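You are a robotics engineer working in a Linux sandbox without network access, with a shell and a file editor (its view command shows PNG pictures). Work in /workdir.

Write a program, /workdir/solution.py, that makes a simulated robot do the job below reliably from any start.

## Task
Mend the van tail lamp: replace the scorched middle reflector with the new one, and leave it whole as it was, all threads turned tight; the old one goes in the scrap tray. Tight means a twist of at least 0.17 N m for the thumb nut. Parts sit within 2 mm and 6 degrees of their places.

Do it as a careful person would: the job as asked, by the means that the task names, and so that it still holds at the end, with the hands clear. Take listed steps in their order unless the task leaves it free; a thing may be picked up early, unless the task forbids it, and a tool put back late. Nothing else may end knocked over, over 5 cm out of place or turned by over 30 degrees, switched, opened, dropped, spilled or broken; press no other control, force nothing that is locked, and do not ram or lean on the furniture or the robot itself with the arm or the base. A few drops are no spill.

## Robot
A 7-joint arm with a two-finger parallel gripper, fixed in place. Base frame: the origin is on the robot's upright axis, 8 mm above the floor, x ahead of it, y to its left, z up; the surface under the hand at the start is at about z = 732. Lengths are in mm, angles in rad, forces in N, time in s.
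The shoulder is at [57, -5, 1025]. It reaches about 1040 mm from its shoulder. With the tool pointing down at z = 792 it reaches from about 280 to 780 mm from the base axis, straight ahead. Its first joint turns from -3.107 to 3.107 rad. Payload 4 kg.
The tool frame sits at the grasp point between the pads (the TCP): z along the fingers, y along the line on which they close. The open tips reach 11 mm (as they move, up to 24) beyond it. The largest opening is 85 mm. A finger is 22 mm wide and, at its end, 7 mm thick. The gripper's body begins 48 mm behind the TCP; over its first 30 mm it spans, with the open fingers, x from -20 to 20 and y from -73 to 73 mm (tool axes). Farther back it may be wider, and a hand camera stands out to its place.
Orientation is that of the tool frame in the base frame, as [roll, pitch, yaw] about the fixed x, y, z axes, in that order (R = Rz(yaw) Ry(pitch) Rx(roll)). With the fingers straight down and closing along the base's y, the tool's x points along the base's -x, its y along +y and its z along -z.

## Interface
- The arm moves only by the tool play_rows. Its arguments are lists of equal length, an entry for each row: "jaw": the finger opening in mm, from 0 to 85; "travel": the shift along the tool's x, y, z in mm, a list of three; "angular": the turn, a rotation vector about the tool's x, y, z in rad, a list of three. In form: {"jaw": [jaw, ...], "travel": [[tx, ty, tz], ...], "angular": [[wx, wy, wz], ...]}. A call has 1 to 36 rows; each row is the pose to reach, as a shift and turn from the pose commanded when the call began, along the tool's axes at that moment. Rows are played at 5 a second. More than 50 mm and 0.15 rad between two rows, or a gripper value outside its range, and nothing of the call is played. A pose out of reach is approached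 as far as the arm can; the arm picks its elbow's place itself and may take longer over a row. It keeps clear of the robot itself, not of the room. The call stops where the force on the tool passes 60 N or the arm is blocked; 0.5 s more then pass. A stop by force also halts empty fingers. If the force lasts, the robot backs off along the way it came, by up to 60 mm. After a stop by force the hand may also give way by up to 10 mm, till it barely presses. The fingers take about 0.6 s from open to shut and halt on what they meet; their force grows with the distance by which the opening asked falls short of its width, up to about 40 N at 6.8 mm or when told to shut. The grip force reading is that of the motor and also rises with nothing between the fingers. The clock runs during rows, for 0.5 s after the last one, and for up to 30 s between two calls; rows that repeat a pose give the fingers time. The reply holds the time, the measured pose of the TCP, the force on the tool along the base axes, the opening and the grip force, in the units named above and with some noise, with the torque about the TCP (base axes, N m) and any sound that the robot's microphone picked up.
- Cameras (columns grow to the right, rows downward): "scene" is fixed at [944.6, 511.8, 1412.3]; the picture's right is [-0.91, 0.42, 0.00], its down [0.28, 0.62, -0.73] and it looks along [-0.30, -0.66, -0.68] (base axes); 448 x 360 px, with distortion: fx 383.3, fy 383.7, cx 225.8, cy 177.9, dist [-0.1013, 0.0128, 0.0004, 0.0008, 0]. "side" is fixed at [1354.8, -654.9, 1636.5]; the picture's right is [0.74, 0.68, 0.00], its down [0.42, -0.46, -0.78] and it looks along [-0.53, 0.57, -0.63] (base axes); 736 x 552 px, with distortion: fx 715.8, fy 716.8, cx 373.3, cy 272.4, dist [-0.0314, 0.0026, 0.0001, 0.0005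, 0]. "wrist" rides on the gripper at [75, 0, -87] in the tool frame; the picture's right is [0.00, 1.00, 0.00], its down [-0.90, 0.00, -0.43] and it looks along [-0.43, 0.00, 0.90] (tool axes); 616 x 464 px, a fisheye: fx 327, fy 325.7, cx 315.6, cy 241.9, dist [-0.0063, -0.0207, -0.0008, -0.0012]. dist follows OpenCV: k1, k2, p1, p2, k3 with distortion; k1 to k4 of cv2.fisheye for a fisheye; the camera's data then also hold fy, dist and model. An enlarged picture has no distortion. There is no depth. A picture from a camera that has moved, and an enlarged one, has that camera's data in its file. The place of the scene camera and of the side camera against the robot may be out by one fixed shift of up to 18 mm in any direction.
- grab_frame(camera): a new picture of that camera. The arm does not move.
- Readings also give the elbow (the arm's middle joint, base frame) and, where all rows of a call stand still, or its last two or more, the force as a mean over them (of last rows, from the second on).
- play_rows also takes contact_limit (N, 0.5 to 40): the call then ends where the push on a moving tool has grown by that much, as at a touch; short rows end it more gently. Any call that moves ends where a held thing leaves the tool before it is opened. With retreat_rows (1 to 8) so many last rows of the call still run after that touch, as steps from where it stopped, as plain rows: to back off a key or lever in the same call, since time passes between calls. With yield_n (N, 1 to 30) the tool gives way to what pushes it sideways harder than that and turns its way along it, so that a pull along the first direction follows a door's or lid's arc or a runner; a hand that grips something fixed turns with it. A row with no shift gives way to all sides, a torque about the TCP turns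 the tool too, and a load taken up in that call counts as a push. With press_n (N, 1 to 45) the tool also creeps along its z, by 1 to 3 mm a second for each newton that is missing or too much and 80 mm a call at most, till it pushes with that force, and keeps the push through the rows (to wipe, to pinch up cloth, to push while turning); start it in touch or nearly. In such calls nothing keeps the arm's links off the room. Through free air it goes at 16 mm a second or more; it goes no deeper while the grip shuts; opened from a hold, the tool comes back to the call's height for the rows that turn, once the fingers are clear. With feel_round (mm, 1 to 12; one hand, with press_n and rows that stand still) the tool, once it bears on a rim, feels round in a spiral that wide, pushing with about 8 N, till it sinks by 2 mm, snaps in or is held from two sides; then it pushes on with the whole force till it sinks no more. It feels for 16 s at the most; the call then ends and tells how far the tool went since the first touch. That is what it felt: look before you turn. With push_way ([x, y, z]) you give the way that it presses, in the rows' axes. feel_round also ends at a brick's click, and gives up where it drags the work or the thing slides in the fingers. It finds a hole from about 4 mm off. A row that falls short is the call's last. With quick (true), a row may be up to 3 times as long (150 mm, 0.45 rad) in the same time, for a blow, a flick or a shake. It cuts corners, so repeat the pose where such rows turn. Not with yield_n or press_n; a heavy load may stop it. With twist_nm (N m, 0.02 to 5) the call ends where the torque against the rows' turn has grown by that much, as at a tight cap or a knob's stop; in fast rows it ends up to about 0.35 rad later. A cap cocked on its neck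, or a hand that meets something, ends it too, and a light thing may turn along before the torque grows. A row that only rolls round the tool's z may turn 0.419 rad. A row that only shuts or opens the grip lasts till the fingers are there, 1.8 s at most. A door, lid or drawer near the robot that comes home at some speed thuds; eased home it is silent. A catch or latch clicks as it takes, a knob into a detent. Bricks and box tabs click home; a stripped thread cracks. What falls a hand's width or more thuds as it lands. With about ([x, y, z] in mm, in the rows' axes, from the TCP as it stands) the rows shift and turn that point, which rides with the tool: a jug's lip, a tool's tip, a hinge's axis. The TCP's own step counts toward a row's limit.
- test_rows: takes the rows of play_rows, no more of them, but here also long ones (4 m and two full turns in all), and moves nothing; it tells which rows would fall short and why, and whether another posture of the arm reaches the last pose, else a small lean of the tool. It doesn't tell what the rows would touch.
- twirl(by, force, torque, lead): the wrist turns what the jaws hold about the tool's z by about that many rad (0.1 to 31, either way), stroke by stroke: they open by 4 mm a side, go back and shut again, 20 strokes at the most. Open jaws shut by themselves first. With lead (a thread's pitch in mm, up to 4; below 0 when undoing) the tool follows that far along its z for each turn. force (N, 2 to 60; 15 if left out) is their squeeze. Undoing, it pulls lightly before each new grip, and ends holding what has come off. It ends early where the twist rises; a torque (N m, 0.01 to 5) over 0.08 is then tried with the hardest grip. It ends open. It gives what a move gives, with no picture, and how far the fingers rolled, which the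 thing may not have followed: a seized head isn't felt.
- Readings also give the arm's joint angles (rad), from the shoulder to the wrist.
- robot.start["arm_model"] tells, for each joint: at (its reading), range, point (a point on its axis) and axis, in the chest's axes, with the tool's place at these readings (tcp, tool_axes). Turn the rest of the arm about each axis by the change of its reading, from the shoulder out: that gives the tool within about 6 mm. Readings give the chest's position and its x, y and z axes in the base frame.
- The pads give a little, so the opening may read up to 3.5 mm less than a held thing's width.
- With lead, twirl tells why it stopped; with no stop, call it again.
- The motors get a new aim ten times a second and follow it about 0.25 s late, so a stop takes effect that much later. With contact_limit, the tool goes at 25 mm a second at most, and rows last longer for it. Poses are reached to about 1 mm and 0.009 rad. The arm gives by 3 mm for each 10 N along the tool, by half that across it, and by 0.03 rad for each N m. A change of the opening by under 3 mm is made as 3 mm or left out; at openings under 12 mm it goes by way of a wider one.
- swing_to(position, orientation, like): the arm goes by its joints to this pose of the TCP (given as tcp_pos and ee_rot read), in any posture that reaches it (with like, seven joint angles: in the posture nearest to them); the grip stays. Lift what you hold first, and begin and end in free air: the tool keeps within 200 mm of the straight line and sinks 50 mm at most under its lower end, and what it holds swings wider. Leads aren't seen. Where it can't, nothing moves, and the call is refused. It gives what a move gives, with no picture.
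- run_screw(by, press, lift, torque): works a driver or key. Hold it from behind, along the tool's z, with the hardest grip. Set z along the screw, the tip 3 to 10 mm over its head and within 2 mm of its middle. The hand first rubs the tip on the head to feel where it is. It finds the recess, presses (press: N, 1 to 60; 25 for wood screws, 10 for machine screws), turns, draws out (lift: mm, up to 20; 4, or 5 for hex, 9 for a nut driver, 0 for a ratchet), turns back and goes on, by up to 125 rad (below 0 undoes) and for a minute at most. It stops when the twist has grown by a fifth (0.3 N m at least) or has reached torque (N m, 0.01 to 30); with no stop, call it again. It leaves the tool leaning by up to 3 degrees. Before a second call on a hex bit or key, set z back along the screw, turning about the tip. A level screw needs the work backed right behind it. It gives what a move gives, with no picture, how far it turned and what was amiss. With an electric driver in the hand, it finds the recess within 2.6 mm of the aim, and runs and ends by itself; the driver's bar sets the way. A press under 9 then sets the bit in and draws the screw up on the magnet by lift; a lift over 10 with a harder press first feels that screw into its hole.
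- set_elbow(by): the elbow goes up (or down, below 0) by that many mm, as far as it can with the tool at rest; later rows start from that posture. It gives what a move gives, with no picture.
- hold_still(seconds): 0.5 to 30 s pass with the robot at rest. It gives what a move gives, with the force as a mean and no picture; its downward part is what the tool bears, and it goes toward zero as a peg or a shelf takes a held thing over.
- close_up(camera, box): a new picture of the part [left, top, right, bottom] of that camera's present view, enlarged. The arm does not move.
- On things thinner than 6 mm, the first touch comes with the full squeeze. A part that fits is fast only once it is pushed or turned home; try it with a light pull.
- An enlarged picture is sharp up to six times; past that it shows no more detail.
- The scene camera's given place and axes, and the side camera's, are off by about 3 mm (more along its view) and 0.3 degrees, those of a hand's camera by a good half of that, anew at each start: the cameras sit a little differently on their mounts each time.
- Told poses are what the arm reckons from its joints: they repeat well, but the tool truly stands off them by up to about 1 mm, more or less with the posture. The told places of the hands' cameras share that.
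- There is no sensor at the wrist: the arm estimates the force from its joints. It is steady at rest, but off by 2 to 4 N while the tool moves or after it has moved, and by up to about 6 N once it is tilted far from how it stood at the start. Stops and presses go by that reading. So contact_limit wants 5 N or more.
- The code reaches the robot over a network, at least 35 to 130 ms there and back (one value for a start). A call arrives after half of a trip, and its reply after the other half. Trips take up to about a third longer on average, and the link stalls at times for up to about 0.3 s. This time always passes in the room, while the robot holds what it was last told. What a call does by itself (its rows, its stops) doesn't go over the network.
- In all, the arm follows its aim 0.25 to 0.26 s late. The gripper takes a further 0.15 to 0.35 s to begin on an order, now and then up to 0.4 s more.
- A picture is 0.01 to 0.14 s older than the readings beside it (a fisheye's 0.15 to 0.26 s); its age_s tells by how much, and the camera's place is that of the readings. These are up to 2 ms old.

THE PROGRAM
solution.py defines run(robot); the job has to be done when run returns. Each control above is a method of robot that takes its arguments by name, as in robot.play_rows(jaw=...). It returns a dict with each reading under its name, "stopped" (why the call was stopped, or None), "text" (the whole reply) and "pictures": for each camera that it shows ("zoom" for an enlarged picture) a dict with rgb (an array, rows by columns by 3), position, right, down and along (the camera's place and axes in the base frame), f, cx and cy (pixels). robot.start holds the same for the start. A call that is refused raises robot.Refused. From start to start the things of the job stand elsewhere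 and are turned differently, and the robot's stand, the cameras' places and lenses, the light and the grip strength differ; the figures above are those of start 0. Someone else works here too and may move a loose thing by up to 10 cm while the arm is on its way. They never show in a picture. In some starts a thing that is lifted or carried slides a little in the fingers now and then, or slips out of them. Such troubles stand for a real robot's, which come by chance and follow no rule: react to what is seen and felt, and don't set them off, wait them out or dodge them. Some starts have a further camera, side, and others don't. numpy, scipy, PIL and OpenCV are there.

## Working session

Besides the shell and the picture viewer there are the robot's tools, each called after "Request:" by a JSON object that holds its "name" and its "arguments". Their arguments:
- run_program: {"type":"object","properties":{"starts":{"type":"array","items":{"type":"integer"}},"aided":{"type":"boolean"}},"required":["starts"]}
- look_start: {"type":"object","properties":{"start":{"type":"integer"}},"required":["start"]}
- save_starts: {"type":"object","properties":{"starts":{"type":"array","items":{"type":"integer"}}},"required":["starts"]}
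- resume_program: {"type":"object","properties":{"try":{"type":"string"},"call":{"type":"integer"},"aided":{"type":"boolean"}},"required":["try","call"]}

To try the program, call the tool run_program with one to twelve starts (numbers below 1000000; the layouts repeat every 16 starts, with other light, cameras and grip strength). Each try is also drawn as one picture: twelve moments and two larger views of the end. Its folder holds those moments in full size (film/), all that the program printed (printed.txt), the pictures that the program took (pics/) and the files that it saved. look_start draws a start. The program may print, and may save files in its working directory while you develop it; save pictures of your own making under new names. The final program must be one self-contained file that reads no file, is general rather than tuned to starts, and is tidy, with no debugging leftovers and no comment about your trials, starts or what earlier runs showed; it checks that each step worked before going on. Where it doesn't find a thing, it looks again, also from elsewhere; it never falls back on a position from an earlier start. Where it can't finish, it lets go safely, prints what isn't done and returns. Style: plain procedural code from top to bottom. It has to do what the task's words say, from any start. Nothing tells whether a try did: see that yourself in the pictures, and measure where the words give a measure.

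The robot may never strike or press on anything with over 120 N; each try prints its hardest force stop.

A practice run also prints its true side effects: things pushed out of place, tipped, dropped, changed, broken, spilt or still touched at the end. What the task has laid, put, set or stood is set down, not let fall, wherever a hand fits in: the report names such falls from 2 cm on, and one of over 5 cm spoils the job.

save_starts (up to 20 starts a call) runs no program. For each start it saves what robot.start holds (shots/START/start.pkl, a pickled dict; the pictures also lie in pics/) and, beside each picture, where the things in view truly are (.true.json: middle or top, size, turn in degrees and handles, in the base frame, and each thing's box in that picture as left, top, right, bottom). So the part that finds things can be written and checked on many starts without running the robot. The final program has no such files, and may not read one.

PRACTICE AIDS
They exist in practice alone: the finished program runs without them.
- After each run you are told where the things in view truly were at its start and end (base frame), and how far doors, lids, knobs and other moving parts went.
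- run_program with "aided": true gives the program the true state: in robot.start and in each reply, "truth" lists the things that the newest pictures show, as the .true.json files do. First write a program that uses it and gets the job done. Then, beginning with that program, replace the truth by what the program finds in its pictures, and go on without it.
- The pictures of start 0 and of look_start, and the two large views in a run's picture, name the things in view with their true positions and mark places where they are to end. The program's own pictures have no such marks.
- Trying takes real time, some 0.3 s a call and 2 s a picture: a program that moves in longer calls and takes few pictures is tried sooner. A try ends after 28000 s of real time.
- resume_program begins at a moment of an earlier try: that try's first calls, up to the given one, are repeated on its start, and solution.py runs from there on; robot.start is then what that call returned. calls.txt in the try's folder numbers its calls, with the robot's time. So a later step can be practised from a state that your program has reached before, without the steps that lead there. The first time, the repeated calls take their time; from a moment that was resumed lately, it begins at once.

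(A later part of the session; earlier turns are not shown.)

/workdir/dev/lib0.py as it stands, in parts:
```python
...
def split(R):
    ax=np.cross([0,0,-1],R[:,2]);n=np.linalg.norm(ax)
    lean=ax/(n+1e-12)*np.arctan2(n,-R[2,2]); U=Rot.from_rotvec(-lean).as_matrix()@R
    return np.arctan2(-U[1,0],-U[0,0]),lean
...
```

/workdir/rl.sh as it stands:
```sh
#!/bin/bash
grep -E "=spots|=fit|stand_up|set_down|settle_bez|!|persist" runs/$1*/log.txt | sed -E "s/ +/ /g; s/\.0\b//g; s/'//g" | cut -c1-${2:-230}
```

Request:
{"name": "run_program", "arguments": {"starts": [3000,3001,3002,3003,3004,3005,3006,3007,3008,3009,3010,3011], "aided": true}}

```text
start 3000: the program ran to its end; ended at 712 s after 397 calls; force stops 0; side effects: none; picture: runs/033_start3000/film.png
truly, at the start (base frame, mm): reflector middle [882.0, 20.0, 754.0], turned 68.0 degrees; amber bulb hood middle [714.0, -11.0, 790.0], turned 91.0 degrees; lamp lens middle [715.0, -71.0, 792.0], turned 91.0 degrees; lamp lens middle [714.0, -11.0, 792.0], turned 91.0 degrees; lamp lens middle [714.0, 49.0, 792.0], turned 91.0 degrees; lamp bezel middle [714.0, -11.0, 784.0], turned 91.0 degrees; thumb nut middle [716.0, -133.0, 795.0], turned 91.0 degrees; thumb nut middle [713.0, 111.0, 795.0], turned 91.0 degrees; scorched middle reflector middle [714.0, -11.0, 776.0], turned 91.0 degrees; lamp scrap top [668.0, -282.0, 748.0], turned 91.0 degrees; leaflet middle [394.0, -16.0, 877.0], turned 77.0 degrees; bulb holder middle [651.0, 238.0, 752.0], turned 91.0 degrees
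truly, at the end (base frame, mm): reflector middle [715.0, -11.0, 776.0], turned -34.0 degrees; amber bulb hood middle [715.0, -11.0, 790.0], turned 91.0 degrees; lamp lens middle [715.0, -71.0, 792.0], turned 91.0 degrees; lamp lens middle [715.0, -11.0, 792.0], turned 90.0 degrees; lamp lens middle [714.0, 49.0, 792.0], turned 91.0 degrees; lamp bezel middle [592.0, -131.0, 756.0], turned 89.0 degrees; thumb nut middle [619.0, -131.0, 751.0], turned -7.0 degrees; thumb nut middle [620.0, 101.0, 751.0], turned -6.0 degrees; scorched middle reflector middle [661.0, -277.0, 758.0], turned -173.0 degrees; lamp scrap top [669.0, -282.0, 748.0], turned 90.0 degrees; bulb holder middle [651.0, 238.0, 752.0], turned 91.0 degrees; leaflet middle [394.0, -16.0, 877.0], turned 77.0 degrees
The bezel has to be taken again: it slipped out of the fingers.
Stopped, as the bezel is not in sight.
Not done: put on (bezel), put nut on (first nut), put nut on (second nut)

start 3001: the program ran to its end; ended at 697 s after 412 calls; force stops 0; side effects: none; picture: runs/033_start3001/film.png
truly, at the start (base frame, mm): reflector middle [797.0, -100.0, 743.0], turned 72.0 degrees; amber bulb hood middle [698.0, -79.0, 780.0], turned 86.0 degrees; lamp lens middle [694.0, -139.0, 782.0], turned 86.0 degrees; lamp lens middle [698.0, -79.0, 782.0], turned 86.0 degrees; lamp lens middle [702.0, -19.0, 782.0], turned 86.0 degrees; lamp bezel middle [698.0, -79.0, 773.0], turned 86.0 degrees; thumb nut middle [689.0, -201.0, 784.0], turned 86.0 degrees; thumb nut middle [707.0, 43.0, 784.0], turned 86.0 degrees; scorched middle reflector middle [698.0, -79.0, 765.0], turned 86.0 degrees; lamp scrap top [629.0, -345.0, 737.0], turned 86.0 degrees; parts box middle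 [275.0, -530.0, 783.0], turned 86.0 degrees; leaflet middle [457.0, -47.0, 866.0], turned 92.0 degrees; scrap tray middle [629.0, -345.0, 748.0], turned 86.0 degrees
truly, at the end (base frame, mm): reflector middle [698.0, -79.0, 765.0], turned -15.0 degrees; amber bulb hood middle [699.0, -79.0, 780.0], turned 85.0 degrees; lamp lens middle [694.0, -139.0, 782.0], turned 86.0 degrees; lamp lens middle [699.0, -79.0, 782.0], turned 96.0 degrees; lamp lens middle [703.0, -18.0, 782.0], turned 93.0 degrees; lamp bezel middle [629.0, -75.0, 747.0], turned 85.0 degrees; thumb nut middle [530.0, -343.0, 740.0], turned -11.0 degrees; thumb nut middle [617.0, 66.0, 740.0], turned -26.0 degrees; scorched middle reflector middle [622.0, -339.0, 747.0], turned 176.0 degrees; lamp scrap top [629.0, -345.0, 737.0], turned 86.0 degrees; bulb holder middle [655.0, 175.0, 741.0], turned 85.0 degrees; leaflet middle [457.0, -47.0, 866.0], turned 92.0 degrees
The bezel has to be taken again: it slipped out of the fingers.
Stopped, as the bezel is not in sight.
Not done: put on (bezel), put nut on (first nut), put nut on (second nut)

start 3002: the program ran to its end; ended at 1012 s after 505 calls; force stops 0; side effects: none; picture: runs/033_start3002/film.png
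truly, at the start (base frame, mm): reflector middle [853.0, 68.0, 751.0], turned 122.0 degrees; amber bulb hood middle [747.0, -59.0, 787.0], turned 90.0 degrees; lamp lens middle [747.0, -119.0, 789.0], turned 90.0 degrees; lamp lens middle [747.0, -59.0, 789.0], turned 90.0 degrees; lamp lens middle [748.0, 1.0, 789.0], turned 90.0 degrees; lamp bezel middle [747.0, -59.0, 780.0], turned 90.0 degrees; thumb nut middle [746.0, -181.0, 792.0], turned 90.0 degrees; thumb nut middle [748.0, 63.0, 792.0], turned 90.0 degrees; scorched middle reflector middle [747.0, -59.0, 773.0], turned 90.0 degrees; lamp scrap top [695.0, -329.0, 745.0], turned 90.0 degrees; leaflet middle [511.0, 31.0, 873.0], turned 98.0 degrees
truly, at the end (base frame, mm): reflector middle [748.0, -59.0, 773.0], turned 28.0 degrees; amber bulb hood middle [748.0, -59.0, 787.0], turned 89.0 degrees; lamp lens middle [748.0, -120.0, 789.0], turned 89.0 degrees; lamp lens middle [748.0, -60.0, 789.0], turned 90.0 degrees; lamp lens middle [748.0, 0.0, 789.0], turned 90.0 degrees; lamp bezel middle [747.0, -60.0, 780.0], turned 90.0 degrees; thumb nut middle [746.0, -181.0, 792.0], turned 113.0 degrees; thumb nut middle [748.0, 63.0, 792.0], turned 127.0 degrees; scorched middle reflector middle [686.0, -323.0, 755.0], turned 180.0 degrees; lamp scrap top [695.0, -329.0, 745.0], turned 90.0 degrees; bulb holder middle [689.0, 191.0, 749.0], turned 89.0 degrees; leaflet middle [516.0, 37.0, 873.0], turned 99.0 degrees; scrap tray middle [695.0, -329.0, 756.0], turned 90.0 degrees
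The lamp is whole again, with its new reflector; the old one is in the scrap tray.

start 3003: the program ran to its end; ended at 1004 s after 476 calls; force stops 0; side effects: none; picture: runs/033_start3003/film.png
truly, at the start (base frame, mm): reflector middle [299.0, -514.0, 760.0], turned -6.0 degrees; amber bulb hood middle [428.0, -499.0, 796.0], turned -129.0 degrees; lamp lens middle [466.0, -453.0, 798.0], turned -129.0 degrees; lamp lens middle [428.0, -499.0, 798.0], turned -129.0 degrees; lamp lens middle [390.0, -546.0, 798.0], turned -129.0 degrees; lamp bezel middle [429.0, -499.0, 789.0], turned -129.0 degrees; thumb nut middle [506.0, -405.0, 801.0], turned -129.0 degrees; thumb nut middle [351.0, -593.0, 801.0], turned -129.0 degrees; scorched middle reflector middle [428.0, -499.0, 782.0], turned -129.0 degrees; lamp scrap top [639.0, -323.0, 754.0], turned -129.0 degrees
truly, at the end (base frame, mm): reflector middle [428.0, -500.0, 782.0], turned -70.0 degrees; amber bulb hood middle [428.0, -499.0, 796.0], turned -130.0 degrees; lamp lens middle [466.0, -453.0, 798.0], turned -129.0 degrees; lamp lens middle [429.0, -500.0, 798.0], turned -129.0 degrees; lamp lens middle [390.0, -546.0, 798.0], turned -129.0 degrees; lamp bezel middle [429.0, -499.0, 789.0], turned -129.0 degrees; thumb nut middle [506.0, -405.0, 801.0], turned -108.0 degrees; thumb nut middle [351.0, -593.0, 801.0], turned -95.0 degrees; scorched middle reflector middle [630.0, -318.0, 764.0], turned -40.0 degrees; lamp scrap top [639.0, -323.0, 754.0], turned -129.0 degrees; scrap tray middle [639.0, -323.0, 765.0], turned -129.0 degrees; leaflet middle [634.0, -634.0, 882.0], turned -121.0 degrees; bulb holder middle [316.0, -730.0, 758.0], turned -129.0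 degrees
The lamp is whole again, with its new reflector; the old one is in the scrap tray.

start 3004: the program ran to its end; ended at 1065 s after 506 calls; force stops 0; side effects: none; picture: runs/033_start3004/film.png
truly, at the start (base frame, mm): reflector middle [800.0, 311.0, 756.0], turned 115.0 degrees; amber bulb hood middle [752.0, 101.0, 793.0], turned 95.0 degrees; lamp lens middle [757.0, 42.0, 795.0], turned 95.0 degrees; lamp lens middle [752.0, 101.0, 795.0], turned 95.0 degrees; lamp lens middle [747.0, 161.0, 795.0], turned 95.0 degrees; lamp bezel middle [751.0, 101.0, 786.0], turned 95.0 degrees; thumb nut middle [762.0, -20.0, 797.0], turned 95.0 degrees; thumb nut middle [741.0, 223.0, 797.0], turned 95.0 degrees; scorched middle reflector middle [752.0, 101.0, 778.0], turned 95.0 degrees; lamp scrap top [724.0, -172.0, 750.0], turned 95.0 degrees; leaflet middle [418.0, -39.0, 879.0], turned 88.0 degrees
truly, at the end (base frame, mm): reflector middle [752.0, 101.0, 778.0], turned -175.0 degrees; amber bulb hood middle [752.0, 101.0, 793.0], turned 79.0 degrees; lamp lens middle [757.0, 42.0, 795.0], turned 95.0 degrees; lamp lens middle [752.0, 102.0, 795.0], turned 95.0 degrees; lamp lens middle [747.0, 162.0, 795.0], turned 94.0 degrees; lamp bezel middle [752.0, 102.0, 786.0], turned 95.0 degrees; thumb nut middle [762.0, -20.0, 797.0], turned 122.0 degrees; thumb nut middle [741.0, 223.0, 797.0], turned 132.0 degrees; scorched middle reflector middle [716.0, -169.0, 760.0], turned 4.0 degrees; lamp scrap top [724.0, -172.0, 750.0], turned 95.0 degrees; scrap tray middle [724.0, -172.0, 761.0], turned 95.0 degrees; leaflet middle [418.0, -39.0, 879.0], turned 88.0 degrees; bulb holder middle [671.0, 345.0, 754.0],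 turned 95.0 degrees
The lamp is whole again, with its new reflector; the old one is in the scrap tray.

start 3005: the program ran to its end; ended at 1138 s after 530 calls; force stops 0; side effects: none; picture: runs/033_start3005/film.png
truly, at the start (base frame, mm): reflector middle [887.0, 3.0, 741.0], turned -103.0 degrees; amber bulb hood middle [742.0, -57.0, 778.0], turned 92.0 degrees; lamp lens middle [744.0, -117.0, 780.0], turned 92.0 degrees; lamp lens middle [742.0, -57.0, 780.0], turned 92.0 degrees; lamp lens middle [739.0, 3.0, 780.0], turned 92.0 degrees; lamp bezel middle [741.0, -57.0, 771.0], turned 92.0 degrees; thumb nut middle [746.0, -179.0, 782.0], turned 92.0 degrees; thumb nut middle [737.0, 65.0, 782.0], turned 92.0 degrees; scorched middle reflector middle [742.0, -57.0, 763.0], turned 92.0 degrees; lamp scrap top [701.0, -329.0, 735.0], turned 92.0 degrees; leaflet middle [490.0, -50.0, 864.0], turned 102.0 degrees; bulb holder middle [673.0, 190.0, 739.0], turned 92.0 degrees; spray can middle [333.0, 458.0, 831.0], turned 92.0 degrees
truly, at the end (base frame, mm): reflector middle [742.0, -57.0, 763.0], turned 171.0 degrees; amber bulb hood middle [742.0, -57.0, 778.0], turned 91.0 degrees; lamp lens middle [744.0, -117.0, 780.0], turned 92.0 degrees; lamp lens middle [742.0, -57.0, 780.0], turned 92.0 degrees; lamp lens middle [739.0, 3.0, 780.0], turned 92.0 degrees; lamp bezel middle [742.0, -58.0, 771.0], turned 92.0 degrees; thumb nut middle [746.0, -179.0, 782.0], turned 121.0 degrees; thumb nut middle [737.0, 65.0, 782.0], turned 126.0 degrees; scorched middle reflector middle [693.0, -324.0, 745.0], turned -178.0 degrees; lamp scrap top [701.0, -329.0, 735.0], turned 92.0 degrees; scrap tray middle [701.0,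 -329.0, 746.0], turned 92.0 degrees; leaflet middle [490.0, -50.0, 864.0], turned 102.0 degrees; bulb holder middle [673.0, 190.0, 739.0], turned 92.0 degrees
The lamp is whole again, with its new reflector; the old one is in the scrap tray.

start 3006: the program ran to its end; ended at 1158 s after 545 calls; force stops 0; side effects: none; picture: runs/033_start3006/film.png
truly, at the start (base frame, mm): reflector middle [544.0, -253.0, 752.0], turned -9.0 degrees; amber bulb hood middle [671.0, -136.0, 788.0], turned -91.0 degrees; lamp lens middle [672.0, -76.0, 790.0], turned -91.0 degrees; lamp lens middle [671.0, -136.0, 790.0], turned -91.0 degrees; lamp lens middle [670.0, -196.0, 790.0], turned -91.0 degrees; lamp bezel middle [671.0, -136.0, 781.0], turned -91.0 degrees; thumb nut middle [672.0, -14.0, 793.0], turned -91.0 degrees; thumb nut middle [670.0, -258.0, 793.0], turned -91.0 degrees; scorched middle reflector middle [671.0, -136.0, 774.0], turned -91.0 degrees; lamp scrap top [724.0, 133.0, 745.0], turned -91.0 degrees; scrap tray middle [724.0, 133.0, 756.0], turned -91.0 degrees
truly, at the end (base frame, mm): reflector middle [671.0, -136.0, 774.0], turned -41.0 degrees; amber bulb hood middle [671.0, -136.0, 788.0], turned -91.0 degrees; lamp lens middle [672.0, -76.0, 790.0], turned -91.0 degrees; lamp lens middle [671.0, -136.0, 790.0], turned -98.0 degrees; lamp lens middle [670.0, -196.0, 790.0], turned -91.0 degrees; lamp bezel middle [672.0, -136.0, 781.0], turned -91.0 degrees; thumb nut middle [672.0, -14.0, 793.0], turned -68.0 degrees; thumb nut middle [670.0, -258.0, 793.0], turned -59.0 degrees; scorched middle reflector middle [715.0, 131.0, 756.0], turned 0.0 degrees; lamp scrap top [724.0, 133.0, 745.0], turned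 -91.0 degrees; scrap tray middle [724.0, 133.0, 756.0], turned -91.0 degrees; leaflet middle [970.0, -116.0, 874.0], turned -78.0 degrees; bulb holder middle [728.0, -387.0, 749.0], turned -91.0 degrees
The bulb has to be taken again: it doesn't go into its place.
The lamp is whole again, with its new reflector; the old one is in the scrap tray.

start 3007: the program ran to its end; ended at 984 s after 461 calls; force stops 0; side effects: none; picture: runs/033_start3007/film.png
truly, at the start (base frame, mm): reflector middle [59.0, -546.0, 754.0], turned 139.0 degrees; amber bulb hood middle [353.0, -561.0, 790.0], turned -138.0 degrees; lamp lens middle [397.0, -520.0, 792.0], turned -138.0 degrees; lamp lens middle [353.0, -561.0, 792.0], turned -138.0 degrees; lamp lens middle [309.0, -601.0, 792.0], turned -138.0 degrees; lamp bezel middle [353.0, -561.0, 783.0], turned -138.0 degrees; thumb nut middle [443.0, -478.0, 795.0], turned -138.0 degrees; thumb nut middle [263.0, -643.0, 795.0], turned -138.0 degrees; scorched middle reflector middle [353.0, -561.0, 776.0], turned -138.0 degrees; lamp scrap top [586.0, -415.0, 748.0], turned -138.0 degrees
truly, at the end (base frame, mm): reflector middle [353.0, -561.0, 776.0], turned 122.0 degrees; amber bulb hood middle [354.0, -561.0, 790.0], turned -137.0 degrees; lamp lens middle [397.0, -520.0, 792.0], turned -138.0 degrees; lamp lens middle [354.0, -561.0, 792.0], turned -138.0 degrees; lamp lens middle [309.0, -601.0, 792.0], turned -138.0 degrees; lamp bezel middle [354.0, -561.0, 783.0], turned -138.0 degrees; thumb nut middle [443.0, -478.0, 795.0], turned -113.0 degrees; thumb nut middle [263.0, -643.0, 795.0], turned -101.0 degrees; scorched middle reflector middle [578.0, -409.0, 758.0],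 turned -48.0 degrees; lamp scrap top [586.0, -415.0, 748.0], turned -138.0 degrees; scrap tray middle [586.0, -415.0, 759.0], turned -138.0 degrees; leaflet middle [589.0, -757.0, 876.0], turned -124.0 degrees; bulb holder middle [209.0, -773.0, 752.0], turned -138.0 degrees
The lamp is whole again, with its new reflector; the old one is in the scrap tray.

start 3008: the program ran to its end; ended at 1014 s after 495 calls; force stops 0; side effects: none; picture: runs/033_start3008/film.png
truly, at the start (base frame, mm): reflector middle [894.0, 112.0, 756.0], turned 61.0 degrees; amber bulb hood middle [714.0, 32.0, 792.0], turned 93.0 degrees; lamp lens middle [718.0, -28.0, 794.0], turned 93.0 degrees; lamp lens middle [714.0, 32.0, 794.0], turned 93.0 degrees; lamp lens middle [711.0, 92.0, 794.0], turned 93.0 degrees; lamp bezel middle [714.0, 32.0, 785.0], turned 93.0 degrees; thumb nut middle [722.0, -90.0, 797.0], turned 93.0 degrees; thumb nut middle [707.0, 154.0, 797.0], turned 93.0 degrees; scorched middle reflector middle [714.0, 32.0, 778.0], turned 93.0 degrees; lamp scrap top [681.0, -240.0, 750.0], turned 93.0 degrees; leaflet middle [412.0, -8.0, 879.0], turned 100.0 degrees; parts box middle [354.0, -471.0, 796.0], turned 93.0 degrees
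truly, at the end (base frame, mm): reflector middle [715.0, 32.0, 778.0], turned -33.0 degrees; amber bulb hood middle [715.0, 32.0, 792.0], turned 93.0 degrees; lamp lens middle [718.0, -28.0, 794.0], turned 93.0 degrees; lamp lens middle [715.0, 32.0, 794.0], turned 93.0 degrees; lamp lens middle [711.0, 92.0, 794.0], turned 93.0 degrees; lamp bezel middle [715.0, 32.0, 785.0], turned 93.0 degrees; thumb nut middle [722.0, -90.0, 797.0], turned 119.0 degrees; thumb nut middle [707.0, 154.0, 797.0], turned 134.0 degrees; scorched middle reflector middle [672.0, -236.0, 760.0], turned -176.0 degrees; lamp scrap top [681.0, -240.0, 750.0], turned 93.0 degrees; scrap tray middle [681.0, -240.0, 761.0], turned 93.0 degrees; leaflet middle [412.0, -8.0, 879.0], turned 100.0 degrees; bulb holder middle [639.0, 278.0, 754.0], turned 93.0 degrees
The lamp is whole again, with its new reflector; the old one is in the scrap tray.

start 3009: the program ran to its end; ended at 1268 s after 595 calls; force stops 0; side effects: none; picture: runs/033_start3009/film.png
truly, at the start (base frame, mm): reflector middle [745.0, 143.0, 743.0], turned 178.0 degrees; amber bulb hood middle [706.0, -36.0, 779.0], turned 88.0 degrees; lamp lens middle [704.0, -96.0, 781.0], turned 88.0 degrees; lamp lens middle [706.0, -36.0, 781.0], turned 88.0 degrees; lamp lens middle [708.0, 24.0, 781.0], turned 88.0 degrees; lamp bezel middle [706.0, -36.0, 772.0], turned 88.0 degrees; thumb nut middle [701.0, -158.0, 784.0], turned 88.0 degrees; thumb nut middle [711.0, 86.0, 784.0], turned 88.0 degrees; scorched middle reflector middle [706.0, -36.0, 765.0], turned 88.0 degrees; lamp scrap top [646.0, -304.0, 737.0], turned 88.0 degrees; leaflet middle [403.0, -22.0, 866.0], turned 76.0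 degrees; scrap tray middle [646.0, -304.0, 748.0], turned 88.0 degrees; parts box middle [298.0, -501.0, 783.0], turned 88.0 degrees
truly, at the end (base frame, mm): reflector middle [706.0, -36.0, 765.0], turned 14.0 degrees; amber bulb hood middle [706.0, -35.0, 779.0], turned 102.0 degrees; lamp lens middle [704.0, -96.0, 781.0], turned 88.0 degrees; lamp lens middle [706.0, -35.0, 781.0], turned 95.0 degrees; lamp lens middle [708.0, 24.0, 781.0], turned 88.0 degrees; lamp bezel middle [706.0, -35.0, 772.0], turned 88.0 degrees; thumb nut middle [701.0, -158.0, 784.0], turned 121.0 degrees; thumb nut middle [711.0, 86.0, 784.0], turned -161.0 degrees; scorched middle reflector middle [637.0, -299.0, 747.0], turned 178.0 degrees; lamp scrap top [646.0, -304.0, 737.0], turned 88.0 degrees; bulb holder middle [655.0, 216.0, 741.0], turned 87.0 degrees; leaflet middle [441.0, -16.0, 866.0], turned 86.0 degrees; scrap tray middle [646.0, -304.0, 748.0], turned 88.0 degrees
The second nut has to be taken again: it slipped out of the fingers.
The second nut has to be taken again: the fingers are 0 mm apart.
The lamp is whole again, with its new reflector; the old one is in the scrap tray.

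start 3010: the program ran to its end; ended at 1205 s after 583 calls; force stops 0; side effects: none; picture: runs/033_start3010/film.png
truly, at the start (base frame, mm): reflector middle [758.0, 216.0, 751.0], turned 169.0 degrees; amber bulb hood middle [724.0, -26.0, 787.0], turned 96.0 degrees; lamp lens middle [730.0, -86.0, 789.0], turned 96.0 degrees; lamp lens middle [724.0, -26.0, 789.0], turned 96.0 degrees; lamp lens middle [717.0, 33.0, 789.0], turned 96.0 degrees; lamp bezel middle [724.0, -27.0, 780.0], turned 96.0 degrees; thumb nut middle [736.0, -148.0, 792.0], turned 96.0 degrees; thumb nut middle [711.0, 95.0, 792.0], turned 96.0 degrees; scorched middle reflector middle [724.0, -26.0, 773.0], turned 96.0 degrees; lamp scrap top [702.0, -300.0, 745.0], turned 96.0 degrees; leaflet middle [396.0, -78.0, 873.0], turned 92.0 degrees
truly, at the end (base frame, mm): reflector middle [724.0, -27.0, 773.0], turned 65.0 degrees; amber bulb hood middle [724.0, -26.0, 787.0], turned 84.0 degrees; lamp lens middle [730.0, -86.0, 789.0], turned 96.0 degrees; lamp lens middle [724.0, -27.0, 789.0], turned 96.0 degrees; lamp lens middle [717.0, 33.0, 789.0], turned 96.0 degrees; lamp bezel middle [724.0, -26.0, 780.0], turned 96.0 degrees; thumb nut middle [736.0, -148.0, 792.0], turned 120.0 degrees; thumb nut middle [711.0, 95.0, 792.0], turned 128.0 degrees; scorched middle reflector middle [694.0, -295.0, 755.0], turned -175.0 degrees; lamp scrap top [702.0, -300.0, 745.0], turned 96.0 degrees; scrap tray middle [702.0, -300.0, 756.0], turned 96.0 degrees; leaflet middle [399.0, -80.0, 873.0], turned 91.0 degrees; bulb holder middle [637.0, 217.0, 749.0], turned 96.0 degrees
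The bulb has to be taken again: the fingers are 0 mm apart.
The bulb has to be taken again: it slipped out of the fingers.
The bezel has to be taken again: it slipped out of the fingers.
The lamp is whole again, with its new reflector; the old one is in the scrap tray.

start 3011: the program ran to its end; ended at 932 s after 486 calls; force stops 0; side effects: none; picture: runs/033_start3011/film.png
truly, at the start (base frame, mm): reflector middle [755.0, 171.0, 744.0], turned -172.0 degrees; amber bulb hood middle [709.0, -65.0, 781.0], turned 85.0 degrees; lamp lens middle [703.0, -125.0, 783.0], turned 85.0 degrees; lamp lens middle [709.0, -65.0, 783.0], turned 85.0 degrees; lamp lens middle [714.0, -5.0, 783.0], turned 85.0 degrees; lamp bezel middle [708.0, -65.0, 774.0], turned 85.0 degrees; thumb nut middle [697.0, -187.0, 785.0], turned 85.0 degrees; thumb nut middle [720.0, 56.0, 785.0], turned 85.0 degrees; scorched middle reflector middle [709.0, -65.0, 766.0], turned 85.0 degrees; lamp scrap top [634.0, -329.0, 738.0], turned 85.0 degrees; leaflet middle [453.0, 60.0, 867.0], turned 101.0 degrees; scrap tray middle [634.0, -329.0, 749.0], turned 85.0 degrees; bulb holder middle [672.0, 189.0, 742.0], turned 85.0 degrees
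truly, at the end (base frame, mm): reflector middle [709.0, -65.0, 766.0], turned 78.0 degrees; amber bulb hood middle [709.0, -65.0, 781.0], turned 84.0 degrees; lamp lens middle [703.0, -125.0, 783.0], turned 85.0 degrees; lamp lens middle [709.0, -65.0, 783.0], turned 84.0 degrees; lamp lens middle [714.0, -5.0, 783.0], turned 85.0 degrees; lamp bezel middle [709.0, -65.0, 774.0], turned 85.0 degrees; thumb nut middle [697.0, -187.0, 785.0], turned 117.0 degrees; thumb nut middle [720.0, 56.0, 785.0], turned 105.0 degrees; scorched middle reflector middle [626.0, -324.0, 748.0], turned 175.0 degrees; lamp scrap top [634.0, -329.0, 738.0], turned 85.0 degrees; bulb holder middle [672.0, 189.0, 742.0], turned 84.0 degrees; leaflet middle [453.0, 60.0, 867.0], turned 101.0 degrees; scrap tray middle [634.0, -329.0, 749.0], turned 85.0 degrees
The lamp is whole again, with its new reflector; the old one is in the scrap tray.
```

```bash
cd /workdir && cat > sl.sh <<'EOF'
#!/bin/bash
# sl.sh run pattern before after
grep -v stopover runs/$1/log.txt | grep -m${5:-1} -B$3 -A$4 -E "$2" | sed -E "s/ +/ /g; s/\.0+\b//g; s/(\.[0-9])0\b/\1/g; s/'//g; s/ Mz [-0-9.]+//; s/ j7 [-0-9.]+//; s/stopped in //" | cut -c1-${6:-140}
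EOF
chmod +x sl.sh; for r in 3000 3001; do ./sl.sh 033_start$r "left the tool" 12 9; grep "TRUTH lamp bezel" runs/033_start$r/log.txt | tail -2; echo; done; ./sl.sh 033_start3010 ">settle_bezel" 22 10
```

```text
 357 663 <locate (546 -179.1 0)h1.58
 357 663 >grasp bezel h1.576/0
 358 664 . play 2 (545.8 -179.4 45.6) e (-0.2 -0.3 -0.7) h1.575/0.004 F [-0.4 1.1 0.5] w 74.1 g 0 
 359 666 . play 6 conta=8 (546.5 -179.5 20.9) e (0.5 -0.4 0.6) h1.575/0.006 F [-0.7 0.8 0] w 74.1 g 0.1 
 360 668 . play 1 (546.4 -179.4 20.9) e (0.4 -0.3 0.6) h1.575/0.004 F [-0.58 0.78 0.2] w 57.8 g 46.6 
 360 668 hold (-0.4 0 20.9)
 360 668 >lift bezel
 361 671 . play 11 conta=9 (545.8 -179.5 62.6) e (-0.2 -0.4 0.3) h1.573/0.005 F [0.6 1.1 -2.2] w 57.8 g 46.3 
 361 671 TRUTH lamp bezel (547 -179 47.2) yaw 90 tilt 0
 361 671 >travel (714.2 -11.7 55.9) h1.585/0
 362 672 . play 3 (546.1 -178.6 108.3) e (0.1 0.5 0.3) h1.575/0.006 F [0.5 0.3 -1.3] w 57.8 g 46.5 
 362 672 TRUTH lamp bezel (547 -178 93.2) yaw 90 tilt 0
 363 674 . play 8 (630.2 -95.4 108) e (-84 -83.7 0) h1.580/0.006 F [0.3 0 -1.2] w 46.7 g 0.1 STOP row 5: the held thing left the tool; the c
 363 674 TRUTH lamp bezel (592 -131 13.2) yaw 89 tilt 16
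 363 674 !travel Lost(it slipped out of the fingers)
 363 674 >free_hand
 364 675 . play 1 (630.2 -95.3 107.9) e (0 0.1 -0.1) h1.578/0.006 F [0.06 0.05 -1.2] w 61.2 g 0 
 365 676 . play 2 (630 -95.1 128.2) e (-0.2 0.3 0.2) h1.578/0.006 F [-0.7 -0.1 -1.7] w 61.2 g 0.1 
 365 676 >settle_bezel bezel
 365 676 >locate bezel
 365 676 >travel (546 -179.1 20) h1.576/0 74
 366 678 . play 4 (545.5 -179.3 108.4) e (-0.5 -0.2 0.4) h1.578/0.002 F [1.9 1.7 -1.1] w 74.1 g 0.1 
 362   672   TRUTH lamp bezel (547.0 -178.0 93.2) yaw 90.00 tilt 0
 363   674   TRUTH lamp bezel (592.0 -131.0 13.2) yaw 89.00 tilt 16

 366 634 . play 2 (555 297.9 46.8) e (-0.3 0.3 0.5) h1.765/0.003 F [0.5 -0.4 -1.1] w 74.8 g 0.1 
 367 636 . play 6 conta=8 (555 297.5 19.9) e (-0.3 -0.1 -0.4) h1.765/0.004 F [1.4 0.4 0.1] w 74.8 g 0.1 
 368 638 . play 1 (555 297.4 20) e (-0.3 -0.2 -0.3) h1.760/0.002 F [1.02 0.5 0.42] w 57.5 g 45.2 
 368 638 hold (-0.2 -0 20)
 368 638 >lift bezel
 369 640 . play 11 conta=9 (555.4 297.2 62.7) e (0.1 -0.4 0.4) h1.760/0.002 F [1.3 0.2 -2.4] w 57.5 g 44.3 
 369 640 TRUTH lamp bezel (555 297 45.9) yaw 101 tilt 0
 369 640 >travel (698.3 -78.8 55) h1.501/0
 370 642 . play 3 (554.9 297.7 108.8) e (-0.4 0.1 0.8) h1.760/0.004 F [0.1 0 -2.8] w 57.5 g 44.9 
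 370 642 TRUTH lamp bezel (555 297 92.9) yaw 101 tilt 0
 371 643 . play 4 (626.8 229.4 108.2) e (0.1 -0 0.1) h1.627/0.002 F [-0.4 0.7 -1.3] w 57.5 g 44.7 
 371 643 TRUTH lamp bezel (627 229 91.9) yaw 93 tilt 0
 372 646 . play 10 (698.9 -79 107.1) e (0.6 -0.2 -0.9) h1.500/0.005 F [-0.5 0.1 -1.5] w 3.7 g 0.4 STOP row 10: the held thing left the tool;
 372 646 TRUTH lamp bezel (629 -75 12.9) yaw 85 tilt 19
 372 646 !travel Lost(it slipped out of the fingers)
 372 646 >free_hand
 373 647 . play 2 (698.9 -78.7 127.7) e (0 0.3 0.6) h1.500/0.005 F [-0.4 -0.1 -1.3] w 0 g 33.6 
 373 647 >settle_bezel bezel
 373 647 >travel (698.3 -78.6 0) h1.501/0
 374 648 . play 1 (698.7 -78.6 108.4) e (0.4 -0 0.4) h1.499/0 F [-0.5 1.5 -1.7] w 85.3 g 0 
 375 650 . play 5 conta=8 (698 -77.9 83.8) e (-0.3 0.7 0.5) h1.499/0 F [-0.8 0.2 -1] w 85.3 g 0.1 
 376 652 . play 1 (699.7 -78.9 88) e (1.4 -0.3 4.7) h1.500/0.004 F [-0.55 0.39 1.45] w 0 g 35 
 371   643   TRUTH lamp bezel (627.0 229.0 91.9) yaw 93.00 tilt 0
 372   646   TRUTH lamp bezel (629.0 -75.0 12.9) yaw 85.00 tilt 19

 431 794 =match_rings [(725 -25.7 32) 0.43] err reflector [1 0.3]
 431 794 <is_at True
 431 794 >persist put_on bezel
 431 794 >locate bezel
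 431 794 >travel (572 14.4 20) h1.938/0 74
 432 796 . play 5 (571.6 14 107.9) e (-0.4 -0.4 -0.1) h1.938/0.006 F [1.7 -0.8 0.3] w 74 g 0 
 433 798 . play 3 (571.9 13.8 107.4) e (-0.1 -0.6 -0.6) h1.938/0.003 F [1.77 -0.93 0.04] w 74 g 0.1 
 434 798 =match_rings [(594 -41.8 0) 0.58] err lamp bezel [ 22 -54.8]
 435 798 =match_rings [(550.9 70.1 0) 0.49] err lamp bezel [-21.1 57.1]
 435 798 <locate (572.4 14.2 0)h1.94
 435 798 >grasp bezel h1.938/0
 436 799 . play 2 (573 14.2 45.8) e (0.6 0 -0.5) h1.938/0.004 F [2.1 0.4 0.9] w 74 g 0.1 
 437 801 . play 6 conta=8 (572.4 14.1 20.5) e (-0 -0.1 0.2) h1.938/0.002 F [0.4 -1.1 0.6] w 74 g 0 
 438 803 . play 1 (572.3 14.1 20.5) e (-0.1 -0.1 0.2) h1.938/0.004 F [0.46 -1.02 0.79] w 57.6 g 45.6 
 438 803 hold (-0 -0 20.5)
 438 803 >lift bezel
 439 805 . play 11 conta=9 (572.4 14.3 55.9) e (-0 0.1 -6.4) h1.938/0.003 F [-1.2 -1 -0.3] w 46.1 g 1.7 STOP row 10: the held thing left the
 439 805 TRUTH lamp bezel (570 13 4) yaw 112 tilt 0
 439 805 !lift Lost(it slipped out of the fingers)
 439 805 >free_hand
 440 807 . play 1 (572.6 14.3 55.9) e (0.2 0 0) h1.938/0.002 F [-1.05 -1.06 -0.3] w 60.5 g 0 
 441 808 . play 2 (572.1 13.8 76.1) e (-0.3 -0.5 0.2) h1.938/0.002 F [-0.2 -0.5 -0.6] w 60.5 g 0.1 
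 441 808 >settle_bezel bezel
 441 808 >locate bezel
 442 809 . play 4 (572.7 13.9 108.5) e (0.3 -0.3 0.5) h1.938/0.002 F [0.09 -1.1 0.01] w 74.3 g 0.1 
 443 809 =match_rings [(592.7 -42 0) 0.59] err lamp bezel [ 22.7 -55]
 444 809 =match_rings [(548.3 69.4 0) 0.5] err lamp bezel [-21.7 56.4]
 444 809 <locate (570.5 13.7 0)h1.95
 444 809 >locate bezel
 445 811 . play 3 (570.2 13.5 108.1) e (-0.3 -0.2 0.1) h1.946/0.002 F [0.13 -1.18 -0.32] w 74.3 g 0.2 
 446 811 =match_rings [(592.9 -42.1 0) 0.59] err lamp bezel [ 22.9 -55.1]
 447 811 =match_rings [(548.6 69.5 0) 0.51] err lamp bezel [-21.4 56.5]
 447 811 <locate (570.7 13.7 0)h1.95
```

```bash
cd /workdir && ./sl.sh 033_start3009 "left the tool" 5 2; ./rl.sh 033_start3009 150 | tail -14; echo; ./sl.sh 033_start3010 "fingers are 0" 14 1; ./sl.sh 033_start3010 "left the tool" 8 2;  ./rl.sh 033_start3010 150 | grep -v persist
```

```text
 76 177 . play 5 conta=9 (710.8 86.5 101.5) e (0.2 0.1 0.7) h-0.611/0.002 F [-0.5 -2.3 -0.8] w 23.2 g 51.6 
 76 177 TRUTH thumb nut (711 86 83) yaw 129 tilt 0
 76 177 >travel (617.1 100.5 25.7) h3.012/0
 77 177 . play 1 (710.4 86.6 108.2) e (-0.2 0.2 0.2) h-0.611/0.002 F [2.1 0 -0.9] w 23.2 g 52.4 
 77 177 TRUTH thumb nut (711 86 90) yaw 129 tilt 0
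 78 182 . play 19 (617.4 100.4 108.3) e (0.3 -0.1 0.3) h3.016/0.004 F [0.6 1.1 0.8] w 0 g 37.5 STOP row 19: the held thing left the tool; th
 78 182 !travel Lost(it slipped out of the fingers)
 78 182 >free_hand
 197 426 =fit (576.5 -95.5 6) tilt 2.14 score 0.39
 197 426 >persist take_nut_off first nut
 242 548 >persist take_bezel_off bezel
 265 590 >persist take_off lens
 284 620 >persist take_off hood
 302 643 >persist take_bulb_out bulb
 335 684 >persist scrap old reflector
 358 718 >persist put_on new reflector
 376 749 >persist put_bulb_in bulb
 410 793 >persist put_on hood
 428 815 >persist put_on lens
 445 839 >persist put_on bezel
 463 866 >persist put_nut_on first nut
 531 1077 >persist put_nut_on second nut

 308 578 . play 2 (724.9 -25.5 73.7) e (3.8 -0.2 22.3) h3.102/0.019 F [-3.9 -0.3 28.2] w 0 g 36.1 
 309 579 . play 2 (724.8 -25.5 73.7) e (4.1 -0.3 24.8) h3.102/0.021 F [-4.2 0 31.7] w 0 g 35.9 
 310 580 . play 2 (724.8 -25.5 73.7) e (4.5 -0.3 27.3) h3.102/0.023 F [-5.3 0 34.3] w 0 g 36.5 
 311 582 . play 2 (724.8 -25.5 73.7) e (4.8 -0.3 29.8) h3.102/0.023 F [-7.2 0 38.3] w 0 g 35.8 
 312 582 . play 2 (724.7 -25.5 73.6) e (5.1 -0.3 32.2) h3.102/0.026 F [-7.2 0.5 40.6] w 0 g 36.5 
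 313 584 . play 2 (724.7 -25.5 73.6) e (5.5 -0.3 34.7) h3.102/0.029 F [-8 -0.2 44.2] w 0 g 35.8 
 314 584 . play 2 (724.7 -25.4 73.6) e (5.8 -0.2 37.2) h3.102/0.029 F [-9.3 -0.2 46.9] w 0 g 36.1 
 315 586 . play 2 (724.6 -25.5 73.6) e (6.1 -0.3 39.7) h3.102/0.031 F [-9.6 0.3 50.2] w 0 g 35.2 
 316 588 . play 10 (723.7 -25.3 88.2) e (-0.7 0.1 0.3) h3.103/0.003 F [0.8 -0.6 -0.2] w 0 g 36.2 
 316 588 <press_bulb_home False
 316 588 >grasp bulb h3.103/0
 317 590 . play 1 (724.3 -24.9 94.8) e (0 0.5 -0.3) h3.103/0.002 F [0.7 -0.4 -0.5] w 25.9 g 0.1 
 318 591 . play 6 conta=8 (723.9 -25 68.5) e (-0.4 0.4 -0.6) h3.103/0.003 F [-0.6 -0.1 -0.6] w 25.9 g 0.1 
 319 592 . play 1 (725.8 -26.2 73.9) e (1.5 -0.8 4.8) h3.102/0.005 F [-0.12 -0.04 2.55] w 0 g 36.3 
 319 592 !grasp Lost(the fingers are 0 mm apart)
 319 592 >free_hand
 316 588 . play 10 (723.7 -25.3 88.2) e (-0.7 0.1 0.3) h3.103/0.003 F [0.8 -0.6 -0.2] w 0 g 36.2 
 316 588 <press_bulb_home False
 316 588 >grasp bulb h3.103/0
 317 590 . play 1 (724.3 -24.9 94.8) e (0 0.5 -0.3) h3.103/0.002 F [0.7 -0.4 -0.5] w 25.9 g 0.1 
 318 591 . play 6 conta=8 (723.9 -25 68.5) e (-0.4 0.4 -0.6) h3.103/0.003 F [-0.6 -0.1 -0.6] w 25.9 g 0.1 
 319 592 . play 1 (725.8 -26.2 73.9) e (1.5 -0.8 4.8) h3.102/0.005 F [-0.12 -0.04 2.55] w 0 g 36.3 
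 319 592 !grasp Lost(the fingers are 0 mm apart)
 319 592 >free_hand
 320 594 . play 2 (723.4 -25.1 88.6) e (-0.9 0.3 -0.5) h3.104/0.003 F [0.4 0 -0.8] w 0 g 37.5 STOP row 2: the held thing left the tool; the 
 320 594 !free_hand Lost(it slipped out of the fingers)
 320 594 >free_hand
 319 592 !grasp Lost(the fingers are 0 mm apart)
 320 594 !free_hand Lost(it slipped out of the fingers)
 321 595 >stand_up bulb
 330 610 =spots [(728.3 -25.4 54) (708.3 -57.4 48)] [((724 -27 41), 82)]
 330 610 =fit (724.7 -25.9 46.1) tilt 123.92 score 0.12
 334 624 >set_down bulb (548 206.4 0) h-1.171/0.910
 350 660 =spots [(552 210.4 12) (580 194.4 78) (560 238.4 78) (548 174.4 78)] [((554 208 8), 90)]
 350 660 =fit (554.3 208.2 8.7) tilt 91.88 score 0.24
 354 673 >set_down bulb (548 206.4 0) h-1.171/0.910
 370 707 =spots [(552 206.4 18)] [((550 204 15), 0)]
 370 707 =fit (550.5 205 13.6) tilt 1.63 score 0.40
 439 805 !lift Lost(it slipped out of the fingers)
 441 808 >settle_bezel bezel
```

```bash
cd /workdir && for r in 3002 3009 3010; do echo $r; grep -v stopover runs/033_start$r/log.txt | grep -B2 "TRUTH leaflet" | awk '$1>20' | sed -E "s/ +/ /g; s/\.0+\b//g" | cut -c1-140 | head -24; done; grep -v stopover runs/033_start3006/log.txt | grep -B60 -m1 "doesn't go" | grep -E "conta|hold|TRUTH|lower" | sed -E "s/ +/ /g; s/\.0+\b//g" | cut -c1-120; ./rl.sh 033_start3006 150 | grep -v persist
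```

```text
3002
 174 386 . play 3 (451.4 -250.2 107.8) e (0.2 -0.2 -0.2) h1.564/0.002 F [-0.50 0.30 1.70] Mz 0 w 61.90 g 0.10 j7 -1.10 
 175 389 . play 10 (731.3 -177 108.7) e (0.2 1.2 0.7) h1.566/0.002 F [-2.60 -0.50 1.30] Mz -0.03 w 61.90 g 0 j7 -1.34 
 175 389 TRUTH leaflet (516 37 131.4) yaw 99 tilt 0
3009
 161 340 TRUTH thumb nut (701 -158 51) yaw 88 tilt 0
 161 340 TRUTH thumb nut (564 44 7) yaw 42 tilt 180
 161 340 TRUTH leaflet (443 -14 133) yaw 85 tilt 0
 263 587 . play 20 conta=6 (554.5 284.7 20) e (0.9 -0 5.8) h1.796/0.002 F [-0.50 -0.60 -0.30] Mz -0.04 w 57.80 g 51.40 j7 -2.02 STOP stopped
 263 587 TRUTH lamp bezel (555 285 4) yaw 103 tilt 0
 263 587 TRUTH leaflet (441 -16 133) yaw 86 tilt 0
3010
 338 638 TRUTH bulb (554 208 8) yaw 34 tilt 90
 339 639 . play 3 (554.7 194 66) e (3.1 -3.8 -1.7) h-1.171/0.904 F [-0.80 -0.20 -2.60] Mz 0.13 w 25.90 g 0.10 j7 1.66 
 339 639 TRUTH leaflet (398 -80 132) yaw 92 tilt 0
 265 518 . play 6 conta=8 (727.6 -362.2 50.1) e (-0.2 -0.3 -0.7) h2.643/0.201 F [-0.20 0.20 -0.10] Mz 0.20 w 25.80 g 0.1
 266 519 hold (-8.6 -0 44.3)
 267 521 . play 6 conta=9 (727.8 -361.6 74) e (0 0.3 1.2) h2.643/0.201 F [0.70 -0.60 0.50] Mz 0.07 w 16.70 g 43.90 j7 -0
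 267 521 TRUTH bulb (728 -362 44.2) yaw -117 tilt 3
 268 522 TRUTH bulb (728 -361 79.2) yaw -117 tilt 3
 269 524 TRUTH bulb (672 -136 78.2) yaw -101 tilt 4
 269 524 >lower BULB (671.6 -136.9 27) h2.921/0.200
 270 526 TRUTH bulb (672 -137 68.2) yaw -101 tilt 4
 270 526 >look_at_hold BULB
 271 526 hold (-8.8 0 45)
 272 527 TRUTH bulb (672 -137 56.2) yaw -101 tilt 4
 273 529 . play 10 conta=6 (670.9 -137.1 78.2) e (-0.3 -0.1 11.5) h2.920/0.201 F [-0.30 0 0] Mz 0.20 w 16.70 g 43.90 j7 
 273 529 TRUTH bulb (672 -137 48.2) yaw -101 tilt 4
 274 531 >look_at_hold BULB
 275 531 hold (-8.8 0 44.9)
 277 534 . play 10 conta=6 (671.1 -136.9 78.5) e (-0.3 0 11.7) h2.921/0.201 F [-0.60 -0.20 1.30] Mz 0.09 w 16.70 g 43.90
 278 536 >look_at_hold BULB
 279 536 hold (-9.4 0 45.8)
 281 539 . play 10 conta=6 (672.8 -137.5 78.7) e (0.1 -0.4 10.9) h2.921/0.201 F [-0.40 0.10 0.70] Mz 0.17 w 16.70 g 44 j
 282 541 >look_at_hold BULB
 283 541 hold (-9.3 0 45.5)
 285 544 . play 10 conta=6 (670.1 -136.5 76.6) e (-0.6 0.1 9.3) h2.921/0.201 F [-0.80 -0.60 0.80] Mz 0.08 w 16.70 g 43.9
 286 546 >look_at_hold BULB
 287 546 hold (-9.3 0 45.5)
 289 550 . play 10 conta=6 (672 -138.3 78.8) e (0.5 -0.5 11.3) h2.921/0.201 F [0.20 0.60 1] Mz 0.20 w 16.70 g 43.30 j7 -
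 290 551 >look_at_hold BULB
 291 551 hold (-9.3 0 45.5)
 293 555 . play 10 conta=6 (672.1 -135.9 78) e (0.3 0.2 10.6) h2.920/0.199 F [-0.40 0 0.90] Mz 0.09 w 16.70 g 43.90 j7 -
 293 555 !lower Lost("it doesn't go into its place")
 293 555 !lower Lost("it doesnt go into its place")
 293 555 >set_down bulb (559.1 -256.5 0) h2.136/0.200
 299 568 >stand_up bulb
 309 583 =spots [(559.1 -256.5 18) (591.1 -244.5 6) (527.1 -288.5 6) (575.1 -224.5 78)] [((559 -258 15.2), 0)]
 309 583 =fit (559.6 -257.9 13.5) tilt 1.45 score 0.27
```

```bash
cd /workdir && awk '$1>=279 && $1<=300' runs/033_start3010/log.txt | grep -E "conta|hold|TRUTH bulb|lower|locate|match|socket" | sed -E "s/ +/ /g; s/\.0+\b//g" | cut -c1-110; grep -h "<find_holder" runs/033_start3010/log.txt; echo; cat > dev/bulbs.py <<'EOF'
import glob,re,sys
for f in sorted(glob.glob('/workdir/runs/'+sys.argv[1]+'/log.txt')):
    s=open(f).read()
    if 'put_bulb_in' not in s: continue
    hole=re.findall(r'<find_holder \((.*?)\)',s)[-1]
    seg=s[s.index('>persist put_bulb_in'):]; seg=seg[:seg.index('>persist',10)] if '>persist' in seg[10:] else seg
    loc=re.findall(r'<locate \((.*?)\)',seg)[0]
    d=[round(float(a)-float(b),1) for a,b in zip(loc.split(),hole.split())][:2]
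    g=seg[seg.index('>grasp'):]
    print(f.split('/')[3],'top-hole',d,'pitch',re.findall(r'>grasp bulb h.*/(.*)',seg)[0],'tilts',' '.join(re.findall(r'TRUTH bulb \(.*tilt (\d+)',g)[:7]),'tries',g.count('>look_at_hold'),re.findall(r'<press_bulb_home (\w+)',g))
EOF
python3 dev/bulbs.py '0[23][2-4]_*'
```

```text
 280 543 =match_rings [(724.3 -25.4 0) 0.59] err reflector [0.3 0.6]
 280 543 <find_socket (724.3 -25.4 0)
 280 543 >locate bulb
 284 548 =match_rings [(643 193.6 7) 0.27] err bulb [4 2.6]
 284 548 <locate (643 193.6 7)h-2.82
 286 551 . play 6 conta=8 (642.7 193.2 48.5) e (-0.3 -0.4 -0.6) h-2.824/0.003 F [0.50 -1.70 0.10] Mz 0.04 w 25
 287 552 hold (0.2 -0 42)
 288 554 . play 6 conta=9 (643.1 193.5 71.1) e (0.1 -0.1 0) h-2.824/0.003 F [0.40 -1.70 -1.30] Mz 0.03 w 16 g 
 288 554 TRUTH bulb (638 191 45) yaw -112 tilt 81
 289 555 TRUTH bulb (638 191 82) yaw -111 tilt 82
 290 557 TRUTH bulb (720 -25 82) yaw -133 tilt 81
 290 557 >lower BULB (724.3 -25.4 27) h3.103/0
 291 558 TRUTH bulb (719 -26 68) yaw -133 tilt 81
 291 558 >look_at_hold BULB
 292 558 =match_rings [(727.8 -23.7 54.8) 0.15] err reflector [3.8 2.3]
 292 558 =match_rings [(725.7 -26.1 42.8) 0.15] err reflector [ 1.7 -0.1]
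 292 558 =match_rings [(724.2 -25.2 39.8) 0.15] err reflector [0.2 0.8]
 292 558 =match_in_depth [(720 -24.4 43.4) 0.23] err bulb [1 1.6]
 293 560 TRUTH bulb (719 -25 55) yaw -133 tilt 81
 294 562 . play 10 conta=6 (724.2 -25.3 70.6) e (0.1 -0 7.8) h3.103/0.003 F [1.60 -0.80 0] Mz 0.07 w 15.10 g 4
 294 562 TRUTH bulb (719 -26 45) yaw -107 tilt 88
 295 564 TRUTH bulb (723 -27 42) yaw -110 tilt 87
 299 569 . play 9 conta=6 (725 -25.6 74.4) e (0.6 -0.2 0.5) h3.103/0.002 F [1 0.60 1.70] Mz 0.01 w 0 g 35.50 j
 187   413  <find_holder (640.5 191.9 0.0)

022_start1 top-hole [-0.3, -0.4] pitch 0.000 tilts 2 2 2 2 2 tries 0 ['True']
022_start10 top-hole [1.1, 0.0] pitch 0.000 tilts 3 3 3 3 2 2 tries 0 ['True']
022_start11 top-hole [0.2, -0.3] pitch 0.200 tilts 3 3 2 2 1 tries 0 ['True']
022_start12 top-hole [0.8, 0.5] pitch 0.000 tilts 0 0 0 0 0 tries 0 ['True']
022_start13 top-hole [1.4, -0.3] pitch 0.000 tilts 2 2 2 2 2 tries 0 ['True']
022_start2 top-hole [1.8, 0.6] pitch 0.000 tilts 2 2 2 2 2 tries 0 ['True']
022_start3 top-hole [0.8, 0.2] pitch 0.000 tilts 0 0 0 0 0 tries 0 ['True']
022_start4 top-hole [1.2, 0.6] pitch 0.000 tilts 2 2 3 3 2 tries 0 ['True']
022_start5 top-hole [0.9, 0.7] pitch 0.000 tilts 2 2 2 2 1 tries 0 ['True']
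022_start6 top-hole [1.5, 0.4] pitch 0.000 tilts 2 2 3 3 3 2 tries 0 ['True']
022_start7 top-hole [1.4, 0.1] pitch 0.000 tilts 3 3 3 3 2 2 tries 0 ['True']
022_start9 top-hole [1.1, 0.3] pitch 0.000 tilts 3 3 3 3 2 tries 0 ['True']
024_start10011 top-hole [-0.5, -1.0] pitch 0.200 tilts 2 3 3 3 3 2 tries 1 ['True']
024_start24012 top-hole [0.8, 1.1] pitch 0.000 tilts 3 3 3 3 3 3 0 tries 1 ['True']
024_start260 top-hole [1.0, 0.1] pitch 0.000 tilts 3 3 2 2 1 1 tries 2 ['True']
024_start31337 top-hole [0.7, 0.2] pitch 0.000 tilts 3 3 3 3 3 2 tries 1 ['True']
024_start4008 top-hole [1.0, 0.3] pitch 0.000 tilts 1 1 1 1 1 1 tries 1 ['True']
024_start555555 top-hole [1.5, 0.9] pitch 0.000 tilts 3 3 3 3 3 3 tries 1 ['True']
024_start600006 top-hole [0.2, 1.0] pitch 0.000 tilts 3 2 3 2 2 2 tries 1 ['True']
024_start7311 top-hole [0.0, 0.0] pitch 0.240 tilts 2 2 3 3 3 3 2 tries 4 ['True']
024_start77 top-hole [1.3, 0.0] pitch 0.000 tilts 3 3 3 3 2 tries 1 ['True']
024_start818 top-hole [1.2, -0.2] pitch 0.000 tilts 3 3 2 3 3 2 tries 1 ['True']
024_start90010 top-hole [1.3, 1.2] pitch 0.000 tilts 3 3 3 3 3 2 tries 1 ['True']
032_start2 top-hole [0.7, -0.1] pitch 0.000 tilts 2 2 90 90 90 90 90 tries 1 ['True']
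032_start7 top-hole [1.1, 0.2] pitch 0.000 tilts 2 2 66 90 90 tries 0 []
033_start3000 top-hole [0.6, -0.1] pitch 0.000 tilts 1 1 1 1 1 1 tries 1 ['True']
033_start3001 top-hole [0.7, 0.4] pitch 0.000 tilts 2 2 2 2 2 1 tries 1 ['True']
033_start3002 top-hole [1.4, 0.5] pitch 0.000 tilts 2 2 2 2 2 2 1 tries 2 ['True']
033_start3003 top-hole [0.6, -0.5] pitch 0.200 tilts 3 3 3 3 3 3 tries 1 ['True']
033_start3004 top-hole [1.5, 0.3] pitch 0.000 tilts 3 3 3 2 2 2 1 tries 2 ['True']
033_start3005 top-hole [0.4, 0.7] pitch 0.000 tilts 3 3 3 3 3 3 tries 1 ['True']
033_start3006 top-hole [-0.7, -0.4] pitch 0.200 tilts 3 3 4 4 4 4 2 tries 7 ['True']
033_start3007 top-hole [0.3, -0.4] pitch 0.240 tilts 1 1 1 1 1 1 tries 1 ['True']
033_start3008 top-hole [0.6, 0.6] pitch 0.000 tilts 1 1 1 1 1 0 4 tries 1 ['True']
033_start3009 top-hole [0.9, 0.2] pitch 0.000 tilts 3 3 3 3 3 2 tries 1 ['True']
033_start3010 top-hole [2.5, 1.7] pitch 0.000 tilts 81 82 81 81 81 88 87 tries 2 ['False', 'True']
033_start3011 top-hole [1.3, 0.0] pitch 0.000 tilts 3 3 3 3 3 2 tries 1 ['True']
```

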